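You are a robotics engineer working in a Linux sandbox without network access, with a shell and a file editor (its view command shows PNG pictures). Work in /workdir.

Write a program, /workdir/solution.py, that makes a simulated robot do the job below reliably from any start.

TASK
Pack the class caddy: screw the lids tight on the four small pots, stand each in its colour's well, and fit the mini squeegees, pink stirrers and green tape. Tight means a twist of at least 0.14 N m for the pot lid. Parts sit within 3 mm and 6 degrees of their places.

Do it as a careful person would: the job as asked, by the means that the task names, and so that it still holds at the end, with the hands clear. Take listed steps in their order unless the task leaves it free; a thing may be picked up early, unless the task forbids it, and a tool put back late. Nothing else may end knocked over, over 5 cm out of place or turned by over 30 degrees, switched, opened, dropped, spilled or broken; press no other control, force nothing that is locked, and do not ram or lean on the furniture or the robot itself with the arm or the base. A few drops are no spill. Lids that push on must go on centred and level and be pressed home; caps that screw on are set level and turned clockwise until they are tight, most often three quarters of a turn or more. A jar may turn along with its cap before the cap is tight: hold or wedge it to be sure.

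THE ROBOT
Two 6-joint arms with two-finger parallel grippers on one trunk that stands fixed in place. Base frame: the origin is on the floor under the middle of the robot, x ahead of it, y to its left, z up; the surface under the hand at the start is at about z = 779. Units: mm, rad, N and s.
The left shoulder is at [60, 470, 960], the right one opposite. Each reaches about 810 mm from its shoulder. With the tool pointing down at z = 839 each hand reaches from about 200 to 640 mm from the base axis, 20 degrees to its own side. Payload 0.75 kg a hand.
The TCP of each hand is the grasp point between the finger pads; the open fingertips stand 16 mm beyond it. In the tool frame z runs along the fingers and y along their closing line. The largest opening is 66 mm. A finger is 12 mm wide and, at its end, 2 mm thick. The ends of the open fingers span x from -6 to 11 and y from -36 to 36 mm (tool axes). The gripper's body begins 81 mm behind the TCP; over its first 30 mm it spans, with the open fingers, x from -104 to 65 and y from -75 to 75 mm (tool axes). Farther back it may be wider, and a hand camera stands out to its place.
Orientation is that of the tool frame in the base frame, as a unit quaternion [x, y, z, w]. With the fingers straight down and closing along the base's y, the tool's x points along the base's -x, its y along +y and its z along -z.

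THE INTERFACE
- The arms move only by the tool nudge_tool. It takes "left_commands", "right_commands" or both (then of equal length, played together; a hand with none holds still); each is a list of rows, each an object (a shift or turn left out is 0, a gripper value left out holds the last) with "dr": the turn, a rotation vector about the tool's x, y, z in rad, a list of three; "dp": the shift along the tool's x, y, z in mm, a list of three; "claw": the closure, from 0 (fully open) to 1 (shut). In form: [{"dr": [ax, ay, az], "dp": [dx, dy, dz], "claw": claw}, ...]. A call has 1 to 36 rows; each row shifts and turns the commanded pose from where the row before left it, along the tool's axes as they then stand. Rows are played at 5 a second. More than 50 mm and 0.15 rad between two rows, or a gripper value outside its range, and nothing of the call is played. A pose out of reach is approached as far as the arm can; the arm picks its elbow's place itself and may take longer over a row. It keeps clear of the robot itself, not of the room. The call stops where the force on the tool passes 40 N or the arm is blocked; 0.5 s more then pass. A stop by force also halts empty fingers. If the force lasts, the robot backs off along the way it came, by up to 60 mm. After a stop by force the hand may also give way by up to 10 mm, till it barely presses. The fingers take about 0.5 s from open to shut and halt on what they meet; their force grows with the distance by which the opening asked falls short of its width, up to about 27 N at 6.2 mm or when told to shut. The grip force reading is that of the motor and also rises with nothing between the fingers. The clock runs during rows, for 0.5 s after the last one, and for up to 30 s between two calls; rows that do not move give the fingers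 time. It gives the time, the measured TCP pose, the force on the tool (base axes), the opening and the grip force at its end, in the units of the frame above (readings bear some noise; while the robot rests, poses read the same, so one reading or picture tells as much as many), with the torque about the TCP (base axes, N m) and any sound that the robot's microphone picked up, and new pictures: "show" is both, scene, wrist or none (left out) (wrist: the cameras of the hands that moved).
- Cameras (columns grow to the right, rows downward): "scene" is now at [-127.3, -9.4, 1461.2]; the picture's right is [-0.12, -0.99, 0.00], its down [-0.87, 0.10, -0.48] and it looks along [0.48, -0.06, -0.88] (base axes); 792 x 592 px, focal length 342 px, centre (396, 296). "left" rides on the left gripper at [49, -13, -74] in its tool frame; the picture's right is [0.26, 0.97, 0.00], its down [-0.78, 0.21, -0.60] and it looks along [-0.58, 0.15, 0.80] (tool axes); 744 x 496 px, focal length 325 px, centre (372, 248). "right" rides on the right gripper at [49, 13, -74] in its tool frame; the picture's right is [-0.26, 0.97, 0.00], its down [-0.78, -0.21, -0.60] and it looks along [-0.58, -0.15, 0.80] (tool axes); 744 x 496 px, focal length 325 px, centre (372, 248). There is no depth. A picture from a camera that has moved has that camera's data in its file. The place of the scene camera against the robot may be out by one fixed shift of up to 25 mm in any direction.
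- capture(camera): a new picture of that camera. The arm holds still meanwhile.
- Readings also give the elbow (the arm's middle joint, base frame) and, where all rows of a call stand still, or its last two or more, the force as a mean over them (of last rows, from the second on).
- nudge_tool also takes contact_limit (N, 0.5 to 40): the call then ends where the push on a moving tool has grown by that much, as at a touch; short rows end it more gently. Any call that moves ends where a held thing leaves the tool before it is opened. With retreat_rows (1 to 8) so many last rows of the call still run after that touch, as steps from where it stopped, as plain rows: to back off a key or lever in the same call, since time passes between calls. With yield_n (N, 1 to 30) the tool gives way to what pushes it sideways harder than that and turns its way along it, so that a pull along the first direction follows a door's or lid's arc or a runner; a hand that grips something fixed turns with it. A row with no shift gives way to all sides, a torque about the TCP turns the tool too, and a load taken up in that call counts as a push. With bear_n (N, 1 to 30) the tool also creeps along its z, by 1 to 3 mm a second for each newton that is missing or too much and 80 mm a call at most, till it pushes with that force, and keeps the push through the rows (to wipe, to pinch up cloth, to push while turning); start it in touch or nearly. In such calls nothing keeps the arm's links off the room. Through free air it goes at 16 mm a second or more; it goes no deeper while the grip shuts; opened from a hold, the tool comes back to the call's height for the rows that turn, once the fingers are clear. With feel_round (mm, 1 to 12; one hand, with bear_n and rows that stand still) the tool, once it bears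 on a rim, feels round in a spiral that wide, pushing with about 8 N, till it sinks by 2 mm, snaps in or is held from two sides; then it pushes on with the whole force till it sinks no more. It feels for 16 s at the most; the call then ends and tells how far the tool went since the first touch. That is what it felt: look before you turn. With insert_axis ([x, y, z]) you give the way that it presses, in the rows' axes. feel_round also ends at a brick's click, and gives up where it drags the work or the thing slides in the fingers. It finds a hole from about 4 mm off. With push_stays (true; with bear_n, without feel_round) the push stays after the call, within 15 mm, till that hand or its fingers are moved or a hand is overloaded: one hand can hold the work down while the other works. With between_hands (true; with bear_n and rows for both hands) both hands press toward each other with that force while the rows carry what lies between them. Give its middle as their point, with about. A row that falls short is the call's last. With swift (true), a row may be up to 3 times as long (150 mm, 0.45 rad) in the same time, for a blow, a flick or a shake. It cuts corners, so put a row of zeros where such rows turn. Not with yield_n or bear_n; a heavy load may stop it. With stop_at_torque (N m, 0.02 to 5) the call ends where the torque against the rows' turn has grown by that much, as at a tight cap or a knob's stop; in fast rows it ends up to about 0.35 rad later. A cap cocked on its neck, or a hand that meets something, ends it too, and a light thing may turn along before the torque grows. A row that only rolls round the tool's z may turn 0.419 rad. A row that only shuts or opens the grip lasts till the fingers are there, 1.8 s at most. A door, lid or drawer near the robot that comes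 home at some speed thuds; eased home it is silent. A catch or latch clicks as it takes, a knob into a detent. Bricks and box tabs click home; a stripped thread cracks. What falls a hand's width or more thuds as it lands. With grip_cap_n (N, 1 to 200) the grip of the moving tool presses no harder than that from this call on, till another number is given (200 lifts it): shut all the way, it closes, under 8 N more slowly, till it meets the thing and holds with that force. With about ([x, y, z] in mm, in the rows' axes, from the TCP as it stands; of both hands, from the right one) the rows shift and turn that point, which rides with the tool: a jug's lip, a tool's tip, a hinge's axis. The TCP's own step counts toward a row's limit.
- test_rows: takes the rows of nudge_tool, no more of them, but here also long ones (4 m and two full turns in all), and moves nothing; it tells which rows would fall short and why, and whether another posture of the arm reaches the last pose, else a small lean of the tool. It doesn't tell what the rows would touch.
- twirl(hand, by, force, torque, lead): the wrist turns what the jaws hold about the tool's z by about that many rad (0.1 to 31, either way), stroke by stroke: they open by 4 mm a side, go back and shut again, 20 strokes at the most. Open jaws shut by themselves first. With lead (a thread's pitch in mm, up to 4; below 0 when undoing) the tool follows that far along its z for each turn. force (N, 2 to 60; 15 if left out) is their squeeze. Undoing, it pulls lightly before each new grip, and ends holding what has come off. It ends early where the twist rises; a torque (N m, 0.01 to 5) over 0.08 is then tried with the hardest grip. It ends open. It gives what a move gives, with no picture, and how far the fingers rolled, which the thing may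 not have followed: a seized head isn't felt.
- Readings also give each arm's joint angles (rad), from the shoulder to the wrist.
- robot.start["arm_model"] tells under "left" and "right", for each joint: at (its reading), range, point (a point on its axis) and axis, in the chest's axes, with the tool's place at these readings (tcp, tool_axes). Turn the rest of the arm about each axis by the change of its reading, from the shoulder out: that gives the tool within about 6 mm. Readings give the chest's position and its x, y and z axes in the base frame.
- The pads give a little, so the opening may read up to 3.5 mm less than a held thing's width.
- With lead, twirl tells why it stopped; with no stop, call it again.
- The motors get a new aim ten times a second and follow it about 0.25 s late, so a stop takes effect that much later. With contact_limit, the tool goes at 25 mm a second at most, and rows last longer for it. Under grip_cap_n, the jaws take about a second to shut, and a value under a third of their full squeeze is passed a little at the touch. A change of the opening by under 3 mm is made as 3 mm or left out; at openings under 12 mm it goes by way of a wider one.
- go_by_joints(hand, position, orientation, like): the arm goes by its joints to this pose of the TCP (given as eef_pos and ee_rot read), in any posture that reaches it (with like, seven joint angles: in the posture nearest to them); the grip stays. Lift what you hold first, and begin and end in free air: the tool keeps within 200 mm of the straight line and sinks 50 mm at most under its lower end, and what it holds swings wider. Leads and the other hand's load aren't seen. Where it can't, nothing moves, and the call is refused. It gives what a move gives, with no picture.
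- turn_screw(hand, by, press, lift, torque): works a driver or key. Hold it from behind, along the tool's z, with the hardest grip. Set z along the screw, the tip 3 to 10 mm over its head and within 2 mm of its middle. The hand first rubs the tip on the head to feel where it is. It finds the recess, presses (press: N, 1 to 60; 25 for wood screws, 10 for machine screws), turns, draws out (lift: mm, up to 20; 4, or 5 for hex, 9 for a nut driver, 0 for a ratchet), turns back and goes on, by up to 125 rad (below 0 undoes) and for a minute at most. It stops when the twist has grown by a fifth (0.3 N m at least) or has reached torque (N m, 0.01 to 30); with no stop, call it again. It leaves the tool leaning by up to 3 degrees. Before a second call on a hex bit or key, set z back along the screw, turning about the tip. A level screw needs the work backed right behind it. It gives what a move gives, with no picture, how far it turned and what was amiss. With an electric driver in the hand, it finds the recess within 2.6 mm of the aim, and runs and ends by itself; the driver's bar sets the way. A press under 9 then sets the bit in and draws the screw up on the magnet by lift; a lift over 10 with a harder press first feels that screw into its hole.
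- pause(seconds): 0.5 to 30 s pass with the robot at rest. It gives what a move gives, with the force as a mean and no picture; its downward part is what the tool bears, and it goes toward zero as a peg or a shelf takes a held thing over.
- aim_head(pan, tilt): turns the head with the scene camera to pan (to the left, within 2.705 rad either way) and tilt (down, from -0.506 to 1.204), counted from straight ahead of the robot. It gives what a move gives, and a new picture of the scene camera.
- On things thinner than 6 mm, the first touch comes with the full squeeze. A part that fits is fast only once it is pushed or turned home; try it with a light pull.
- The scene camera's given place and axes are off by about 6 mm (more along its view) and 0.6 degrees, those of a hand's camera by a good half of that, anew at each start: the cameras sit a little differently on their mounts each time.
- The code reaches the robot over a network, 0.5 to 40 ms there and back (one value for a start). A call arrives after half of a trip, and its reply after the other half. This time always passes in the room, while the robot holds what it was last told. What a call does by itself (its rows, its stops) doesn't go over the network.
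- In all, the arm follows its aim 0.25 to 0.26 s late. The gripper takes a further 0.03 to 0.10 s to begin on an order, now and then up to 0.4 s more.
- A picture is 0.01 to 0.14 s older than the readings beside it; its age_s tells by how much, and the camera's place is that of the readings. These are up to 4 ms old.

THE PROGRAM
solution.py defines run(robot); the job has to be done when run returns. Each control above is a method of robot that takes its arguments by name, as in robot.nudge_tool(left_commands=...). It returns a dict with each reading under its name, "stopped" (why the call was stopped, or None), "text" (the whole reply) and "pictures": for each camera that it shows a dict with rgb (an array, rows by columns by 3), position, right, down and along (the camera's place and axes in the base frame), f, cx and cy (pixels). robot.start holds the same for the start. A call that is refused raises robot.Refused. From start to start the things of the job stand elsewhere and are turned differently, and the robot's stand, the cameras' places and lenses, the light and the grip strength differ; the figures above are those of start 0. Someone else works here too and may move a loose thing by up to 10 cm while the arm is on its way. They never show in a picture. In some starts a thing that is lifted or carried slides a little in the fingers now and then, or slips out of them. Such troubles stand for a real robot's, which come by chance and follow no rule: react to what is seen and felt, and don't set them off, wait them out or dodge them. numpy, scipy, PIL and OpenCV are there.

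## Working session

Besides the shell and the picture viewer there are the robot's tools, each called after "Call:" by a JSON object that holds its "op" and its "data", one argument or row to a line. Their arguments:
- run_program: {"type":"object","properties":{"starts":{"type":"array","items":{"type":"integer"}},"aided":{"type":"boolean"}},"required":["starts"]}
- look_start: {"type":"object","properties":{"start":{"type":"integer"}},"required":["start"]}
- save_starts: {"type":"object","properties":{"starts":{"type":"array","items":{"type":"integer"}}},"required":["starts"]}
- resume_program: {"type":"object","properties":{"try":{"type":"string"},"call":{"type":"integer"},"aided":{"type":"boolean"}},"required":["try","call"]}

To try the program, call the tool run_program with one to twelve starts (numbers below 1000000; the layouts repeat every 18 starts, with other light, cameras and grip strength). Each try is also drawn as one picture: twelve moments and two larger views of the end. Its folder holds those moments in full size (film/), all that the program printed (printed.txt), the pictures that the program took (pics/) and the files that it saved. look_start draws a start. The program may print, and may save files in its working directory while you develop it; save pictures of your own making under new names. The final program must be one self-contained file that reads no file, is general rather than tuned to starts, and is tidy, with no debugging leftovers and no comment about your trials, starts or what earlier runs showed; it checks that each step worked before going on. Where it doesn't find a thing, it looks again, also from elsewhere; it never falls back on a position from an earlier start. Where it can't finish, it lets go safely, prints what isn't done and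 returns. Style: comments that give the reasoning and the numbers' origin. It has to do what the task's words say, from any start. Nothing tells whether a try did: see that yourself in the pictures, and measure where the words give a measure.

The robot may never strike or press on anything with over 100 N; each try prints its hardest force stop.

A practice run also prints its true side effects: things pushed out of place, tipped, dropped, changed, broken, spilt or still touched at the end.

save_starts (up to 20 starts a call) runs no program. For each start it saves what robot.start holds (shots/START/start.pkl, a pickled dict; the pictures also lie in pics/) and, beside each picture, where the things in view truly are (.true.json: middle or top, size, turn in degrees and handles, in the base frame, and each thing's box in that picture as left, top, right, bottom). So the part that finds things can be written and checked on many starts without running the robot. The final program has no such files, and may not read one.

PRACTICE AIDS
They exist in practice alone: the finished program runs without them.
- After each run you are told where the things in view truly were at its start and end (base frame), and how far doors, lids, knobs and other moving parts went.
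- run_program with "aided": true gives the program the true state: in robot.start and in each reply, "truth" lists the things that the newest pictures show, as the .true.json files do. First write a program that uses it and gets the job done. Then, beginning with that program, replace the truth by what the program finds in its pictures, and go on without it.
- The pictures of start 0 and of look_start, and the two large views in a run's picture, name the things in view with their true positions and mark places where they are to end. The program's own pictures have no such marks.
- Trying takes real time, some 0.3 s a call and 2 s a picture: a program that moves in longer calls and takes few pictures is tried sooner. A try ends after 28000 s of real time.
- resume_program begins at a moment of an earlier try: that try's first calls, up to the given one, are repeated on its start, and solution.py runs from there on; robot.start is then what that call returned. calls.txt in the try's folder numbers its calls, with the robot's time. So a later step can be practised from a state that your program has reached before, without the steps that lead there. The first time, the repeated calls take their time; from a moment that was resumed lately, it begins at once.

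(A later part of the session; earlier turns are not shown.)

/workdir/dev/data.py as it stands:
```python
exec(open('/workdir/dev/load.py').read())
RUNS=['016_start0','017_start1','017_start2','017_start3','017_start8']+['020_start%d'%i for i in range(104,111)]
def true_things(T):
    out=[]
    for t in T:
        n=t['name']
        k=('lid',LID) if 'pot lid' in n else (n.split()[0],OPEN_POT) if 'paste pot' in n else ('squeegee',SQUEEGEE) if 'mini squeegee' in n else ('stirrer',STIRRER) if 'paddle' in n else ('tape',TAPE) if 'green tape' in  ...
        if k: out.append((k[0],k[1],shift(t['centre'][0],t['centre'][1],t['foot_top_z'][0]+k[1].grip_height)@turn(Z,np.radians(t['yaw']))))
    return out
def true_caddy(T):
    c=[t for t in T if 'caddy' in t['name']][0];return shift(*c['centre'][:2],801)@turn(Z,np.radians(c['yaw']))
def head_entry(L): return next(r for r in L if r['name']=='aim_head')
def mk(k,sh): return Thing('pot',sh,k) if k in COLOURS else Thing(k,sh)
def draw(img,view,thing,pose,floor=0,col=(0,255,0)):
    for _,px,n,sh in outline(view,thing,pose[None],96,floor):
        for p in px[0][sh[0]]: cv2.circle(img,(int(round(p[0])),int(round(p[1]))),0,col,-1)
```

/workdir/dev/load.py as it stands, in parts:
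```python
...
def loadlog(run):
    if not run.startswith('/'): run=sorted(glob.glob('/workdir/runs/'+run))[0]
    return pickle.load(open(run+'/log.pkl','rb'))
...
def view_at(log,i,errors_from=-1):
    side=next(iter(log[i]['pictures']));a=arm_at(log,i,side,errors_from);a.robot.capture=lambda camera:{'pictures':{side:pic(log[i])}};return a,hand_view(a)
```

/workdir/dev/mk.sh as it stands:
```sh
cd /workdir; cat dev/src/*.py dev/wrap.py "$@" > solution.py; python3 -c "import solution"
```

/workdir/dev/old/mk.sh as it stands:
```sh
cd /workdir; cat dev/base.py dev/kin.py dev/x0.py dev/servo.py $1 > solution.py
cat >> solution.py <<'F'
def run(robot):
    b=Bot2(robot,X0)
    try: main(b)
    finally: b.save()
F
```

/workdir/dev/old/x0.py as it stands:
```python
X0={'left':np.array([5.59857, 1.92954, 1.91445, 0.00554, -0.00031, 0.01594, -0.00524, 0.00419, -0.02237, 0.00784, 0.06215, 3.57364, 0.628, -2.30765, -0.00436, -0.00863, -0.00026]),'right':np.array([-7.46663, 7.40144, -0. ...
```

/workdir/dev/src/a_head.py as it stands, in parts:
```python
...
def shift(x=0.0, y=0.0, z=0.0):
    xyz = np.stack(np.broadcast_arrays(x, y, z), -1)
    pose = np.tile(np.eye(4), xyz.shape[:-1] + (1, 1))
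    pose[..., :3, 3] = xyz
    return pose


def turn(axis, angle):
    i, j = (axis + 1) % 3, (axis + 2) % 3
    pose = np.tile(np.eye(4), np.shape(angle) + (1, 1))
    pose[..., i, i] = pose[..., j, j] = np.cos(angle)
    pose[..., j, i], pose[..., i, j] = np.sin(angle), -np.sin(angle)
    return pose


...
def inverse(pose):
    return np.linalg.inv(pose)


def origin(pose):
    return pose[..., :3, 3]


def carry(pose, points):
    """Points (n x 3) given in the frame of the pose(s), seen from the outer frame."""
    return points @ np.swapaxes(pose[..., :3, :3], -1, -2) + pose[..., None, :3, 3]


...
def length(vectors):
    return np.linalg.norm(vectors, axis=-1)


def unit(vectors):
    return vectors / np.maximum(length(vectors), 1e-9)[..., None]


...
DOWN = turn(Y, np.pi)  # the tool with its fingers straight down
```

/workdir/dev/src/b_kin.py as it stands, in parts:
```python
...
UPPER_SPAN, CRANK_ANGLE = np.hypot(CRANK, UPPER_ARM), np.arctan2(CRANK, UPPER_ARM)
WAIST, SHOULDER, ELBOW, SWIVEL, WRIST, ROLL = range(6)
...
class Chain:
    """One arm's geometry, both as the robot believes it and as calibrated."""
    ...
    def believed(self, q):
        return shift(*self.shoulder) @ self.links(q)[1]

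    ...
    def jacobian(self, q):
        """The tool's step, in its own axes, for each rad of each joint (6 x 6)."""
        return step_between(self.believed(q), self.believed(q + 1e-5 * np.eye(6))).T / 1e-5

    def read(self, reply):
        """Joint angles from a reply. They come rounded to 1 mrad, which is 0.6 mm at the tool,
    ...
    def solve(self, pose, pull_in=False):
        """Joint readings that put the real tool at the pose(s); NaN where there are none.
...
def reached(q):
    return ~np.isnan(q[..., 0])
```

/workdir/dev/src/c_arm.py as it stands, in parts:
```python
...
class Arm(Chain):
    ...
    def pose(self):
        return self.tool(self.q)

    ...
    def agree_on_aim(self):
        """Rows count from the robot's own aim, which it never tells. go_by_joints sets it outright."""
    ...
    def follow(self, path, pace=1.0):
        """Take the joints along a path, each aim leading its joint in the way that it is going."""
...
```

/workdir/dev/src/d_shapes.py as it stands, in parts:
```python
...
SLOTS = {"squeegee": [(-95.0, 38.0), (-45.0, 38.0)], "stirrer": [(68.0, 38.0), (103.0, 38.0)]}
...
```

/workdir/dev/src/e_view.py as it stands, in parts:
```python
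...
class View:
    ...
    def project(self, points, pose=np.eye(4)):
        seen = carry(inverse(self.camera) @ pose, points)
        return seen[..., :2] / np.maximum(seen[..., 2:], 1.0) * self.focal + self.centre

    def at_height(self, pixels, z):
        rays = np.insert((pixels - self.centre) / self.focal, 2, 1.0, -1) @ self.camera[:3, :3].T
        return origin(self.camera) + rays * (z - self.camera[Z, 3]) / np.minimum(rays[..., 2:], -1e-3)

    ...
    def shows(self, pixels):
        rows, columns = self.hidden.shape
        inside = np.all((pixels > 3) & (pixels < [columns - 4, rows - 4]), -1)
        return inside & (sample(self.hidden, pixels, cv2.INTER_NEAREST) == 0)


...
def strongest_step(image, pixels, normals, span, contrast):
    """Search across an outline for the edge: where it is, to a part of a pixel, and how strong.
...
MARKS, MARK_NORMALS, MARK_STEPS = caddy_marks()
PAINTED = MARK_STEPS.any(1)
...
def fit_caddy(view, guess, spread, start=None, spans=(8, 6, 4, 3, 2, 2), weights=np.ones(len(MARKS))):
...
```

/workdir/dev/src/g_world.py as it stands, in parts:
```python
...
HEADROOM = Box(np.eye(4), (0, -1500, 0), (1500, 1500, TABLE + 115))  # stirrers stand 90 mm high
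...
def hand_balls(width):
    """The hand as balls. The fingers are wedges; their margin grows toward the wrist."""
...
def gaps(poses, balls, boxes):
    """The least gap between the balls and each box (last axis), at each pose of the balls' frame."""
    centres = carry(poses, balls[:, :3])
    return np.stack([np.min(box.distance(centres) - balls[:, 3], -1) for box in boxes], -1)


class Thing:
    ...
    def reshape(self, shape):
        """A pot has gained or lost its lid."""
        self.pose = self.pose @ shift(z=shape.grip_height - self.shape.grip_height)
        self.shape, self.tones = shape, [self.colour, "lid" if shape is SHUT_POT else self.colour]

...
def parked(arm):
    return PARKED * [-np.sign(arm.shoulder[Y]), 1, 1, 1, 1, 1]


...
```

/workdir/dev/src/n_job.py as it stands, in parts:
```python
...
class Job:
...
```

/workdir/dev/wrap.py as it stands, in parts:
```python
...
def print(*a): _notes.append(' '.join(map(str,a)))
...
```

Call:
{"op": "run_program", "data": {
  "starts": [19],
  "aided": true
}}

```text
start 19: the program ran to its end; ended at 561 s after 343 calls; force stops 0; side effects: none; picture: runs/029_start19/film.png
truly, at the start (base frame, mm): class caddy middle [465.0, -65.0, 800.0], turned -90.0 degrees; red paste pot middle [334.0, 108.0, 797.0], turned -61.0 degrees; yellow paste pot middle [480.0, 191.0, 797.0], turned -166.0 degrees; white paste pot middle [347.0, 184.0, 797.0], turned 91.0 degrees; blue paste pot middle [461.0, 118.0, 797.0], turned -71.0 degrees; mini squeegee middle [383.0, -259.0, 810.0], turned -94.0 degrees; paddle stirrer middle [379.0, -316.0, 826.0], turned -94.0 degrees; mini squeegee middle [433.0, -263.0, 810.0], turned -94.0 degrees; paddle stirrer middle [428.0, -320.0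, 826.0], turned -94.0 degrees; green tape roll middle [547.0, -300.0, 787.0], turned 97.0 degrees; pot lid middle [315.0, 6.0, 785.0], turned 123.0 degrees; pot lid middle [331.0, -161.0, 785.0], turned -115.0 degrees; pot lid middle [305.0, -301.0, 785.0], turned 82.0 degrees; pot lid middle [449.0, -395.0, 785.0], turned -136.0 degrees; drying block middle [406.0, -285.0, 793.0], turned -94.0 degrees
truly, at the end (base frame, mm): class caddy middle [465.0, -65.0, 800.0], turned -90.0 degrees; red paste pot middle [334.0, 108.0, 797.0], turned -61.0 degrees; yellow paste pot middle [480.0, 191.0, 797.0], turned -166.0 degrees; white paste pot middle [347.0, 184.0, 797.0], turned 91.0 degrees; blue paste pot middle [461.0, 118.0, 797.0], turned -71.0 degrees; mini squeegee middle [383.0, -259.0, 810.0], turned -94.0 degrees; paddle stirrer middle [379.0, -316.0, 826.0], turned -94.0 degrees; mini squeegee middle [433.0, -263.0, 810.0], turned -94.0 degrees; paddle stirrer middle [428.0, -320.0, 826.0], turned -94.0 degrees; green tape roll middle [547.0, -300.0, 787.0], turned 97.0 degrees; pot lid middle [315.0, 6.0, 785.0], turned 123.0 degrees; pot lid middle [331.0, -161.0, 785.0], turned -115.0 degrees; pot lid middle [305.0, -301.0, 785.0], turned 82.0 degrees; pot lid middle [449.0, -395.0, 785.0], turned -136.0 degrees; backing sheet middle [722.0, 10.0, 779.0], its own corners [[572.0, 240.0, 779.0], [572.0, -220.0, 779.0], [872.0, -220.0, 779.0], [872.0, 240.0, 779.0]], 100% lying open; drying block middle [406.0, -285.0, 793.0], turned -94.0 degrees
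setbacks 0 not done 0
```

```bash
cd /workdir; cat runs/029_start19/notes.txt
```

```text
[5 8] q [ 0.85  0.09  1.9   0.    1.14 -0.64] [ 1  1  1  1 -1  1]
  e1           mean [-0.3  1.4  0.3 -2.8 -1.2  2.7 -0.6  0.2 -4.1] sd [0.8 0.7 0.8 2.1 2.7 4.1 1.8 3.6 2. ]
  e2           mean [ 0.3  0.5  0.3 -0.9  0.6  0.5  1.   2.  -6.2] sd [0.9 0.7 1.2 2.1 3.4 3.8 2.2 4.6 3.4]
  e3           mean [ 0.8  1.1  0.6 -1.  -0.9  3.5  1.2  1.2 -6.5] sd [1.  1.3 1.3 3.2 3.  5.1 1.8 4.5 5. ]
  e2 rehearse  mean [ 0.3  0.6  0.1 -1.7  0.2  0.   2.7  3.2 -7.7] sd [0.9 0.9 0.8 2.6 3.7 3.1 2.2 4.3 3. ]
  e3 rehearse  mean [ 1.   1.5 -0.6 -1.3 -4.   3.3  1.3  4.1 -7.3] sd [1.  1.4 1.4 3.2 5.7 5.1 1.6 4.8 4.3]
  e3 hold      mean [ 0.1  1.3 -0.2 -2.9 -1.6  1.2  1.4  3.5 -8.6] sd [1.  1.1 0.9 3.3 2.4 3.8 2.  3.2 5. ]
  plain        mean [ 0.3  0.5  0.7 -0.6  2.   0.   0.9  2.5 -3. ] sd [1.  1.  0.8 1.9 3.8 5.6 1.3 3.3 3.3]
[118 186] q [0.68 0.63 1.13 0.38 1.51 1.23] [ 1  1  1  1 -1 -1]
  e1           mean [ 1.   0.4 -1.7 -1.2 -2.8  0.7  4.5  5.9 -5.5] sd [1.  0.7 1.3 1.8 4.3 5.8 1.7 3.4 3. ]
  e2           mean [ 0.8 -0.6 -1.5  0.4  1.4 -6.1  4.3  8.9 -2.9] sd [1.1 1.2 1.  2.6 4.  9.1 2.  5.3 4.4]
  e3           mean [ 0.6  0.  -1.8 -0.8 -0.  -4.7  3.5  8.8 -4.9] sd [0.8 1.7 0.9 3.  4.5 7.1 2.  4.7 3.9]
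  e2 rehearse  mean [ 1.6 -0.1 -2.7  0.2 -4.2 -0.3  5.   7.4 -4.8] sd [1.2 0.9 1.4 1.6 5.  7.9 2.3 4.3 2.3]
  e3 rehearse  mean [  0.2  -1.6  -1.5   0.6   5.3 -12.8   5.7  10.6  -1.2] sd [ 1.8  1.1  1.8  2.2  6.9 15.7  2.1  9.8  3.2]
  e3 hold      mean [ 0.4  0.1 -1.8 -1.6  0.  -4.4  5.3  8.5 -6.5] sd [1.  0.9 1.3 2.1 5.5 6.5 1.3 3.8 2.3]
  plain        mean [ 0.8 -0.3 -0.2  0.1  4.  -6.2  3.6  9.4 -6.4] sd [1.  0.7 1.6 1.8 5.  7.7 0.5 6.6 4.3]
[231 368] q [ 0.77  0.66  1.11 -0.15  0.78  0.25] [ 1  1  1 -1 -1  1]
  e1           mean [  0.1  -1.3  -2.1  -1.2  -0.9  -4.8  12.8   1.6 -14.1] sd [ 1.3  1.1  1.   2.2  5.3 10.2  2.7  6.1  4.9]
  e2           mean [  0.1  -1.8  -2.7  -0.3   0.   -8.4  12.3   4.5 -15.1] sd [0.6 1.  1.1 1.2 4.1 6.5 3.5 4.4 4.2]
  e3           mean [ 0.2 -0.6 -2.7 -0.6 -3.3 -2.5  7.1  2.4 -9.7] sd [ 1.   1.4  1.   1.9  5.4 10.5  2.7  6.4  4. ]
  e2 rehearse  mean [ 1.3 -0.7 -2.6  0.7 -7.7  6.8  6.  -5.5 -8.9] sd [ 1.2  1.4  2.   2.5  7.5 13.5  3.8  9.7  4.2]
  e3 rehearse  mean [ 0.6 -2.4 -2.3  2.4  1.  -8.7  5.2  4.3 -7.7] sd [ 1.   1.2  1.2  1.8  5.4 10.8  2.9  6.8  3.4]
  e3 hold      mean [-0.1 -1.4 -2.3  0.8  0.5 -8.2  4.1  5.1 -6.8] sd [1.3 1.  1.  2.1 3.3 8.7 2.9 6.3 4.7]
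  plain        mean [ 0.2 -0.6 -0.6  0.8  0.6 -3.4  1.   3.1 -2. ] sd [ 1.   1.   2.   0.8  6.7 10.   2.6  6.6  4.8]
[343 561] end; cpu 1 pictures 3
```

```bash
cd /workdir; cat > dev/exp/pin.py <<'E'
def main(robot):
    j=Job(robot);w=j.world;rng=np.random.default_rng(1);out=[]
    for a in w.arms: a.agree_on_aim();a.follow([parked(a)])
    for a in w.arms:
        sg=np.sign(a.shoulder[Y]);n=0
        while n<9:
            p=shift(rng.uniform(260,580),sg*rng.uniform(-60,330),rng.uniform(935,960))@turn(Z,rng.uniform(-3,3))@turn(Y,rng.uniform(0,0.7))@turn(Z,rng.uniform(-3,3))@DOWN
            q=a.solve(p)
            if not reached(q) or abs(q[SWIVEL])>1.2 or q[ELBOW]<0.65 or q[WRIST]<0.5 or gaps(p,hand_balls(66),[HEADROOM]).min()<15: continue
            n+=1;q0=a.q.copy();a.follow([q]);out.append((a.side,'travel',q0,q,a.aim_q.copy(),a.q.copy()))
            for k in range(4):
                d=rng.choice([-1,1],6)*rng.uniform(0.7,1.3,6)*np.array([10,20,25,15,20,15])/1000
                for tag in 'turn','on':
                    q0=a.q.copy();t=a.q+d*(1 if tag=='turn' else 0.6);a.follow([t]);out.append((a.side,tag,q0,t,a.aim_q.copy(),a.q.copy()))
                if a.pose[2,3]<915: a.follow([q])
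        a.follow([parked(a)])
    pickle.dump(out,open('moves.pkl','wb'))
E
sh dev/mk.sh dev/exp/pin.py
```

```text
(no output)
```

Call:
{"op": "run_program", "data": {
  "starts": [18,19,20,104],
  "aided": true
}}

```text
start 18: the program ran to its end; ended at 200 s after 173 calls; force stops 0; side effects: none; picture: runs/030_start18/film.png
truly, at the start (base frame, mm): class caddy middle [438.0, 44.0, 800.0], turned -97.0 degrees; red paste pot middle [280.0, 167.0, 797.0], turned 171.0 degrees; yellow paste pot middle [415.0, 285.0, 797.0], turned -96.0 degrees; white paste pot middle [312.0, 288.0, 797.0], turned -155.0 degrees; blue paste pot middle [489.0, 253.0, 797.0], turned -1.0 degrees; mini squeegee middle [400.0, -193.0, 810.0], turned -100.0 degrees; paddle stirrer middle [390.0, -249.0, 826.0], turned -100.0 degrees; mini squeegee middle [449.0, -202.0, 810.0], turned -100.0 degrees; paddle stirrer middle [439.0, -258.0, 826.0], turned -100.0 degrees; green tape roll middle [266.0, -225.0, 786.0], turned -122.0 degrees; pot lid middle [281.0, 90.0, 785.0], turned -164.0 degrees; pot lid middle [219.0, -5.0, 785.0], turned -126.0 degrees; pot lid middle [235.0, 234.0, 785.0], turned 173.0 degrees; pot lid middle [279.0, -95.0, 785.0], turned -61.0 degrees; drying block middle [421.0, -221.0, 793.0], turned -100.0 degrees; backing sheet middle [672.0, 110.0, 779.0], its own corners [[522.0, 340.0, 779.0], [522.0, -120.0, 779.0], [822.0, -120.0, 779.0], [822.0, 340.0, 779.0]], 100% lying open
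truly, at the end (base frame, mm): class caddy middle [438.0, 44.0, 800.0], turned -97.0 degrees; red paste pot middle [280.0, 167.0, 797.0], turned 171.0 degrees; yellow paste pot middle [415.0, 285.0, 797.0], turned -96.0 degrees; white paste pot middle [312.0, 288.0, 797.0], turned -155.0 degrees; blue paste pot middle [489.0, 253.0, 797.0], turned -1.0 degrees; mini squeegee middle [400.0, -193.0, 810.0], turned -100.0 degrees; paddle stirrer middle [390.0, -249.0, 826.0], turned -100.0 degrees; mini squeegee middle [449.0, -202.0, 810.0], turned -100.0 degrees; paddle stirrer middle [439.0, -258.0, 826.0], turned -100.0 degrees; green tape roll middle [266.0, -225.0, 786.0], turned -122.0 degrees; pot lid middle [281.0, 90.0, 785.0], turned -164.0 degrees; pot lid middle [219.0, -5.0, 785.0], turned -126.0 degrees; pot lid middle [235.0, 234.0, 785.0], turned 173.0 degrees; pot lid middle [279.0, -95.0, 785.0], turned -61.0 degrees; drying block middle [421.0, -221.0, 793.0], turned -100.0 degrees; screen transfer middle [703.0, -450.0, 789.0], its own corners [[556.0, -222.0, 789.0], [556.0, -679.0, 789.0], [850.0, -679.0, 789.0], [850.0, -222.0, 789.0]], 99% lying open
setbacks 0 not done 0

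start 19: the program ran to its end; ended at 205 s after 175 calls; force stops 0; side effects: none; picture: runs/030_start19/film.png
truly, at the start (base frame, mm): class caddy middle [465.0, -65.0, 800.0], turned -90.0 degrees; red paste pot middle [334.0, 108.0, 797.0], turned -61.0 degrees; yellow paste pot middle [480.0, 191.0, 797.0], turned -166.0 degrees; white paste pot middle [347.0, 184.0, 797.0], turned 91.0 degrees; blue paste pot middle [461.0, 118.0, 797.0], turned -71.0 degrees; mini squeegee middle [383.0, -259.0, 810.0], turned -94.0 degrees; paddle stirrer middle [379.0, -316.0, 826.0], turned -94.0 degrees; mini squeegee middle [433.0, -263.0, 810.0], turned -94.0 degrees; paddle stirrer middle [428.0, -320.0, 826.0], turned -94.0 degrees; green tape roll middle [547.0, -300.0, 787.0], turned 97.0 degrees; pot lid middle [315.0, 6.0, 785.0], turned 123.0 degrees; pot lid middle [331.0, -161.0, 785.0], turned -115.0 degrees; pot lid middle [305.0, -301.0, 785.0], turned 82.0 degrees; pot lid middle [449.0, -395.0, 785.0], turned -136.0 degrees; drying block middle [406.0, -285.0, 793.0], turned -94.0 degrees
truly, at the end (base frame, mm): class caddy middle [465.0, -65.0, 800.0], turned -90.0 degrees; red paste pot middle [334.0, 108.0, 797.0], turned -61.0 degrees; yellow paste pot middle [480.0, 191.0, 797.0], turned -166.0 degrees; white paste pot middle [347.0, 184.0, 797.0], turned 91.0 degrees; blue paste pot middle [461.0, 118.0, 797.0], turned -71.0 degrees; mini squeegee middle [383.0, -259.0, 810.0], turned -94.0 degrees; paddle stirrer middle [379.0, -316.0, 826.0], turned -94.0 degrees; mini squeegee middle [433.0, -263.0, 810.0], turned -94.0 degrees; paddle stirrer middle [428.0, -320.0, 826.0], turned -94.0 degrees; green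 tape roll middle [547.0, -300.0, 787.0], turned 97.0 degrees; pot lid middle [315.0, 6.0, 785.0], turned 123.0 degrees; pot lid middle [331.0, -161.0, 785.0], turned -115.0 degrees; pot lid middle [305.0, -301.0, 785.0], turned 82.0 degrees; pot lid middle [449.0, -395.0, 785.0], turned -136.0 degrees; drying block middle [406.0, -285.0, 793.0], turned -94.0 degrees
setbacks 0 not done 0

start 20: the program ran to its end; ended at 203 s after 174 calls; force stops 0; side effects: none; picture: runs/030_start20/film.png
truly, at the start (base frame, mm): class caddy middle [540.0, 21.0, 800.0], turned -85.0 degrees; red paste pot middle [421.0, 46.0, 797.0], turned -177.0 degrees; yellow paste pot middle [583.0, 302.0, 797.0], turned -30.0 degrees; white paste pot middle [436.0, 270.0, 797.0], turned 74.0 degrees; blue paste pot middle [546.0, 225.0, 797.0], turned -104.0 degrees; mini squeegee middle [485.0, -153.0, 810.0], turned -90.0 degrees; paddle stirrer middle [485.0, -210.0, 826.0], turned -90.0 degrees; mini squeegee middle [535.0, -153.0, 810.0], turned -90.0 degrees; paddle stirrer middle [535.0, -210.0, 826.0], turned -90.0 degrees; green tape roll middle [462.0, -286.0, 786.0], turned -60.0 degrees; pot lid middle [323.0, 82.0, 785.0], turned -29.0 degrees; pot lid middle [407.0, 192.0, 785.0], turned -20.0 degrees; pot lid middle [369.0, -44.0, 785.0], turned -91.0 degrees; pot lid middle [367.0, -207.0, 785.0], turned 177.0 degrees; drying block middle [510.0, -177.0, 793.0], turned -90.0 degrees
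truly, at the end (base frame, mm): class caddy middle [540.0, 21.0, 800.0], turned -85.0 degrees; red paste pot middle [421.0, 46.0, 797.0], turned -177.0 degrees; yellow paste pot middle [583.0, 302.0, 797.0], turned -30.0 degrees; white paste pot middle [436.0, 270.0, 797.0], turned 74.0 degrees; blue paste pot middle [546.0, 225.0, 797.0], turned -104.0 degrees; mini squeegee middle [485.0, -153.0, 810.0], turned -90.0 degrees; paddle stirrer middle [485.0, -210.0, 826.0], turned -90.0 degrees; mini squeegee middle [535.0, -153.0, 810.0], turned -90.0 degrees; paddle stirrer middle [535.0, -210.0, 826.0], turned -90.0 degrees; green tape roll middle [462.0, -286.0, 786.0], turned -60.0 degrees; pot lid middle [323.0, 82.0, 785.0], turned -29.0 degrees; pot lid middle [407.0, 192.0, 785.0], turned -20.0 degrees; pot lid middle [369.0, -44.0, 785.0], turned -91.0 degrees; pot lid middle [367.0, -207.0, 785.0], turned 177.0 degrees; drying block middle [510.0, -177.0, 793.0], turned -90.0 degrees
setbacks 0 not done 0

start 104: the program ran to its end; ended at 205 s after 175 calls; force stops 0; side effects: none; picture: runs/030_start104/film.png
truly, at the start (base frame, mm): class caddy middle [470.0, -17.0, 800.0], turned -96.0 degrees; red paste pot middle [425.0, 160.0, 797.0], turned -110.0 degrees; yellow paste pot middle [570.0, 244.0, 797.0], turned -107.0 degrees; white paste pot middle [410.0, 246.0, 797.0], turned 159.0 degrees; blue paste pot middle [565.0, 166.0, 797.0], turned -52.0 degrees; mini squeegee middle [509.0, -194.0, 810.0], turned -96.0 degrees; paddle stirrer middle [503.0, -250.0, 826.0], turned -96.0 degrees; mini squeegee middle [559.0, -199.0, 810.0], turned -96.0 degrees; paddle stirrer middle [553.0, -256.0, 826.0], turned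 -96.0 degrees; green tape roll middle [459.0, -348.0, 786.0], turned -153.0 degrees; pot lid middle [328.0, 78.0, 785.0], turned -56.0 degrees; pot lid middle [348.0, 169.0, 785.0], turned -135.0 degrees; pot lid middle [402.0, -198.0, 785.0], turned -129.0 degrees; pot lid middle [346.0, -4.0, 785.0], turned -82.0 degrees; drying block middle [532.0, -220.0, 793.0], turned -96.0 degrees
truly, at the end (base frame, mm): class caddy middle [470.0, -17.0, 800.0], turned -96.0 degrees; red paste pot middle [425.0, 160.0, 797.0], turned -110.0 degrees; yellow paste pot middle [570.0, 244.0, 797.0], turned -107.0 degrees; white paste pot middle [410.0, 246.0, 797.0], turned 159.0 degrees; blue paste pot middle [565.0, 166.0, 797.0], turned -52.0 degrees; mini squeegee middle [509.0, -194.0, 810.0], turned -96.0 degrees; paddle stirrer middle [503.0, -250.0, 826.0], turned -96.0 degrees; mini squeegee middle [559.0, -199.0, 810.0], turned -96.0 degrees; paddle stirrer middle [553.0, -256.0, 826.0], turned -96.0 degrees; green tape roll middle [459.0, -348.0, 786.0], turned -153.0 degrees; pot lid middle [328.0, 78.0, 785.0], turned -56.0 degrees; pot lid middle [348.0, 169.0, 785.0], turned -135.0 degrees; pot lid middle [402.0, -198.0, 785.0], turned -129.0 degrees; pot lid middle [346.0, -4.0, 785.0], turned -82.0 degrees; drying block middle [532.0, -220.0, 793.0], turned -96.0 degrees
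setbacks 0 not done 0
```

```bash
cd /workdir; cat > /tmp/lead.py <<'E'
exec(open('/workdir/dev/load.py').read())
D=[]
for run in sorted(glob.glob('/workdir/runs/030_*')):
    L=loadlog(run);A={s:Chain(s,L[0]) for s in('left','right')}
    for k,(s,tag,q0,t,aim,q) in enumerate(pickle.load(open(run+'/moves.pkl','rb'))):
        way=np.sign(t-q0);J=A[s].jacobian(q)
        D.append(dict(g=run[-3:]+s[0],tag=tag,way=way,lead=aim-q,q=q,J=J,ok=np.all((q-q0)*way>0.002),miss=origin(A[s].believed(q))-origin(A[s].believed(t)),k=k))
def feats(d,full):
    q=d['q'];w=d['way'];rows=[]
    s1=np.sin(q[1]+CRANK_ANGLE);s2=np.sin(q[1]+q[2])
    g=[1,q[1]] if full else [1]
    return np.hstack([np.eye(6)*x for x in g]+[np.diag(w)*x for x in g])
def gls(S,full,sp=0.8,sr=0.003,sj=0.0015,off=None):
    Aa,b=[],[]
    for d in S:
        Ji=np.linalg.inv(d['J'])*np.array([sp]*3+[sr]*3);W=np.linalg.inv(np.linalg.cholesky(Ji@Ji.T+np.eye(6)*sj**2))
        Aa.append(W@feats(d,full));b.append(W@(d['lead']-(0 if off is None else feats(d,1)@off)))
    return np.linalg.lstsq(np.vstack(Aa),np.concatenate(b),rcond=None)[0]
def resid(S,f): return np.array([d['J']@(d['lead']-f(d)) for d in S])*[1,1,1,1000,1000,1000]
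for tag in('travel','turn','on'):
    S=[d for d in D if d['tag']==tag and d['ok']];th=gls(S,1);print(tag,len(S),'now',np.sqrt(np.mean([d['miss']**2 for d in D if d['tag']==tag],0)));print((th*1000).reshape(4,6).round(1));print('   resid',resid(S,lambda d:feats(d,1)@th).std(0))
S=[d for d in D if d['tag']!='travel' and d['ok']];th=gls(S,1);print((th*1000).reshape(4,6).round(1))
for g in sorted({d['g'] for d in D}):
    G=[d for d in S if d['g']==g];t2=gls(G,0,off=th);print(g,(t2*1000).round(1),'resid',resid(G,lambda d:feats(d,1)@th).std(0).round(1),'->',resid(G,lambda d:feats(d,1)@th+feats(d,0)@t2).std(0).round(1))
E
python3 /tmp/lead.py
```

```text
travel 71 now [0.95 1.21 2.1 ]
[[ -0.  -12.9  -7.    0.5   0.3   1.1]
 [ -0.1 -13.2  -1.4   1.9   0.5  -1.4]
 [  1.4   9.1   7.1   4.6   2.7   3.3]
 [ -1.    9.    2.1  -2.1   1.1  -0. ]]
   resid [0.58 0.8  0.63 2.91 3.08 2.91]
turn 285 now [0.95 1.01 2.13]
[[  0.3 -12.3  -8.3  -0.5   0.7  -0. ]
 [ -0.7 -15.1   2.1   2.7  -2.7  -0.1]
 [  2.4  10.7   9.1   3.6   4.4   2.3]
 [ -0.7   8.2  -1.3  -0.2  -0.9   1.2]]
   resid [0.8  0.83 0.74 2.62 2.62 2.67]
on 249 now [0.86 0.88 2.01]
[[  0.4 -13.1  -7.6  -0.9  -0.3   1. ]
 [ -1.3 -13.5   1.    3.9  -0.5  -1.7]
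 [  2.6  10.9   9.2   3.    4.5   1.7]
 [ -0.1   6.6  -2.6  -0.   -2.    1.4]]
   resid [0.69 0.76 0.75 2.87 2.66 2.26]
[[  0.3 -12.7  -8.   -0.7   0.2   0.4]
 [ -1.  -14.4   1.6   3.3  -1.7  -0.9]
 [  2.5  10.8   9.2   3.3   4.5   2. ]
 [ -0.4   7.4  -1.9  -0.1  -1.4   1.3]]
104l [ 0.  -0.7  0.7 -0.8 -0.5 -0.3  0.5  0.2 -0.1 -0.4 -0.7  0.6] resid [0.6 0.6 0.7 2.6 3.  2.5] -> [0.6 0.5 0.7 2.5 2.8 2.5]
104r [-0.2 -0.1  0.2  0.5 -0.1  1.   0.5 -0.1 -0.4 -0.6 -0.2 -0.1] resid [0.6 0.7 0.5 2.6 2.4 2.4] -> [0.6 0.6 0.5 2.5 2.5 2.3]
t18l [-0.8  0.1 -0.4 -0.1 -0.2 -1.  -0.   0.3  0.1 -0.1  0.1  0.1] resid [0.7 0.8 0.8 2.7 3.  2.4] -> [0.6 0.7 0.8 2.7 3.  2.4]
t18r [-0.1 -0.3  0.3  0.1 -0.2 -0.2 -0.3  0.7  0.4 -0.1  0.8 -0.1] resid [0.5 0.6 0.6 2.8 3.  2.2] -> [0.5 0.5 0.6 2.6 2.8 2.2]
t19l [ 0.6  1.3 -1.3 -1.7  0.5  0.4 -0.6 -0.8  0.5 -0.5  0.3 -0.4] resid [1.1 1.1 1.  2.5 2.7 2.3] -> [1.  1.  1.  2.3 2.2 2.2]
t19r [ 0.5 -0.2 -0.1  1.4  0.9  0.4 -0.5  0.3 -0.   0.7 -0.3 -0.3] resid [0.9 1.3 1.  3.6 2.3 2.5] -> [1.  1.  0.9 2.9 2.6 2.5]
t20l [-0.3 -0.2  1.1 -0.7 -0.6 -0.8 -0.2 -0.4  0.1 -0.6  0.1 -0. ] resid [0.7 0.6 0.7 2.6 2.1 2.9] -> [0.6 0.5 0.7 2.5 2.1 3. ]
t20r [ 0.3  0.5 -0.6  0.6 -0.1  0.9  0.6 -0.1 -0.6  0.3 -0.4  0.4] resid [0.7 0.6 0.5 2.7 2.6 2.6] -> [0.6 0.5 0.5 2.5 2.6 2.4]
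```

```bash
cd /workdir; cat > /tmp/slots.py <<'E'
exec(open('/workdir/dev/data.py').read())
R={}
for run in ('025_start19','025_start20','025_start18','020_start105','020_start107'):
    L=loadlog(run)
    for i,r in enumerate(L[:62]):
        if not r['pictures'] or 'scene' in r['pictures'] or i<3: continue
        a,v=view_at(L,i);C=L[min(60,len(L)-1)]['world']['caddy']
        f=fit_caddy(v,C,[5,5,5,0.02,0.02,0.02],spans=(4,3,2,2))
        if f.support<0.7: continue
        px=v.project(MARKS,f.pose);al=unit(v.project(MARKS+0.1*np.cross(MARK_NORMALS,[0,0,1]),f.pose)-px);n=np.stack([al[:,1],-al[:,0]],1)
        e,s=strongest_step(v.colour,px,n,3,lambda st:np.where(PAINTED[:,None],np.sum(st*MARK_STEPS[:,None],-1),length(st)))
        d=carry(inverse(f.pose),v.at_height(e,f.pose[2,3])-v.at_height(px,f.pose[2,3])+origin(f.pose));m=np.sum(d*MARK_NORMALS,1)
        for k in np.flatnonzero(v.shows(px)&(s>6)):
            key=('ring',) if k<192 else ('out',*MARK_NORMALS[k,:2]) if not PAINTED[k] else ('slot',min(sum(SLOTS.values(),[]),key=lambda c:abs(c[0]-MARKS[k,0]))[0],*MARK_NORMALS[k,:2])
            R.setdefault(key,[]).append(m[k])
for k in sorted(R): print(k,len(R[k]),'%.2f'%np.median(R[k]),np.percentile(R[k],[25,75]))
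E
python3 /tmp/slots.py
```

```text
Traceback (most recent call last):
  File "/tmp/slots.py", line 7, in <module>
    a,v=view_at(L,i);C=L[min(60,len(L)-1)]['world']['caddy']
                       ~~~~~~~~~~~~~~~~~~~^^^^^^^^^
KeyError: 'world'
```

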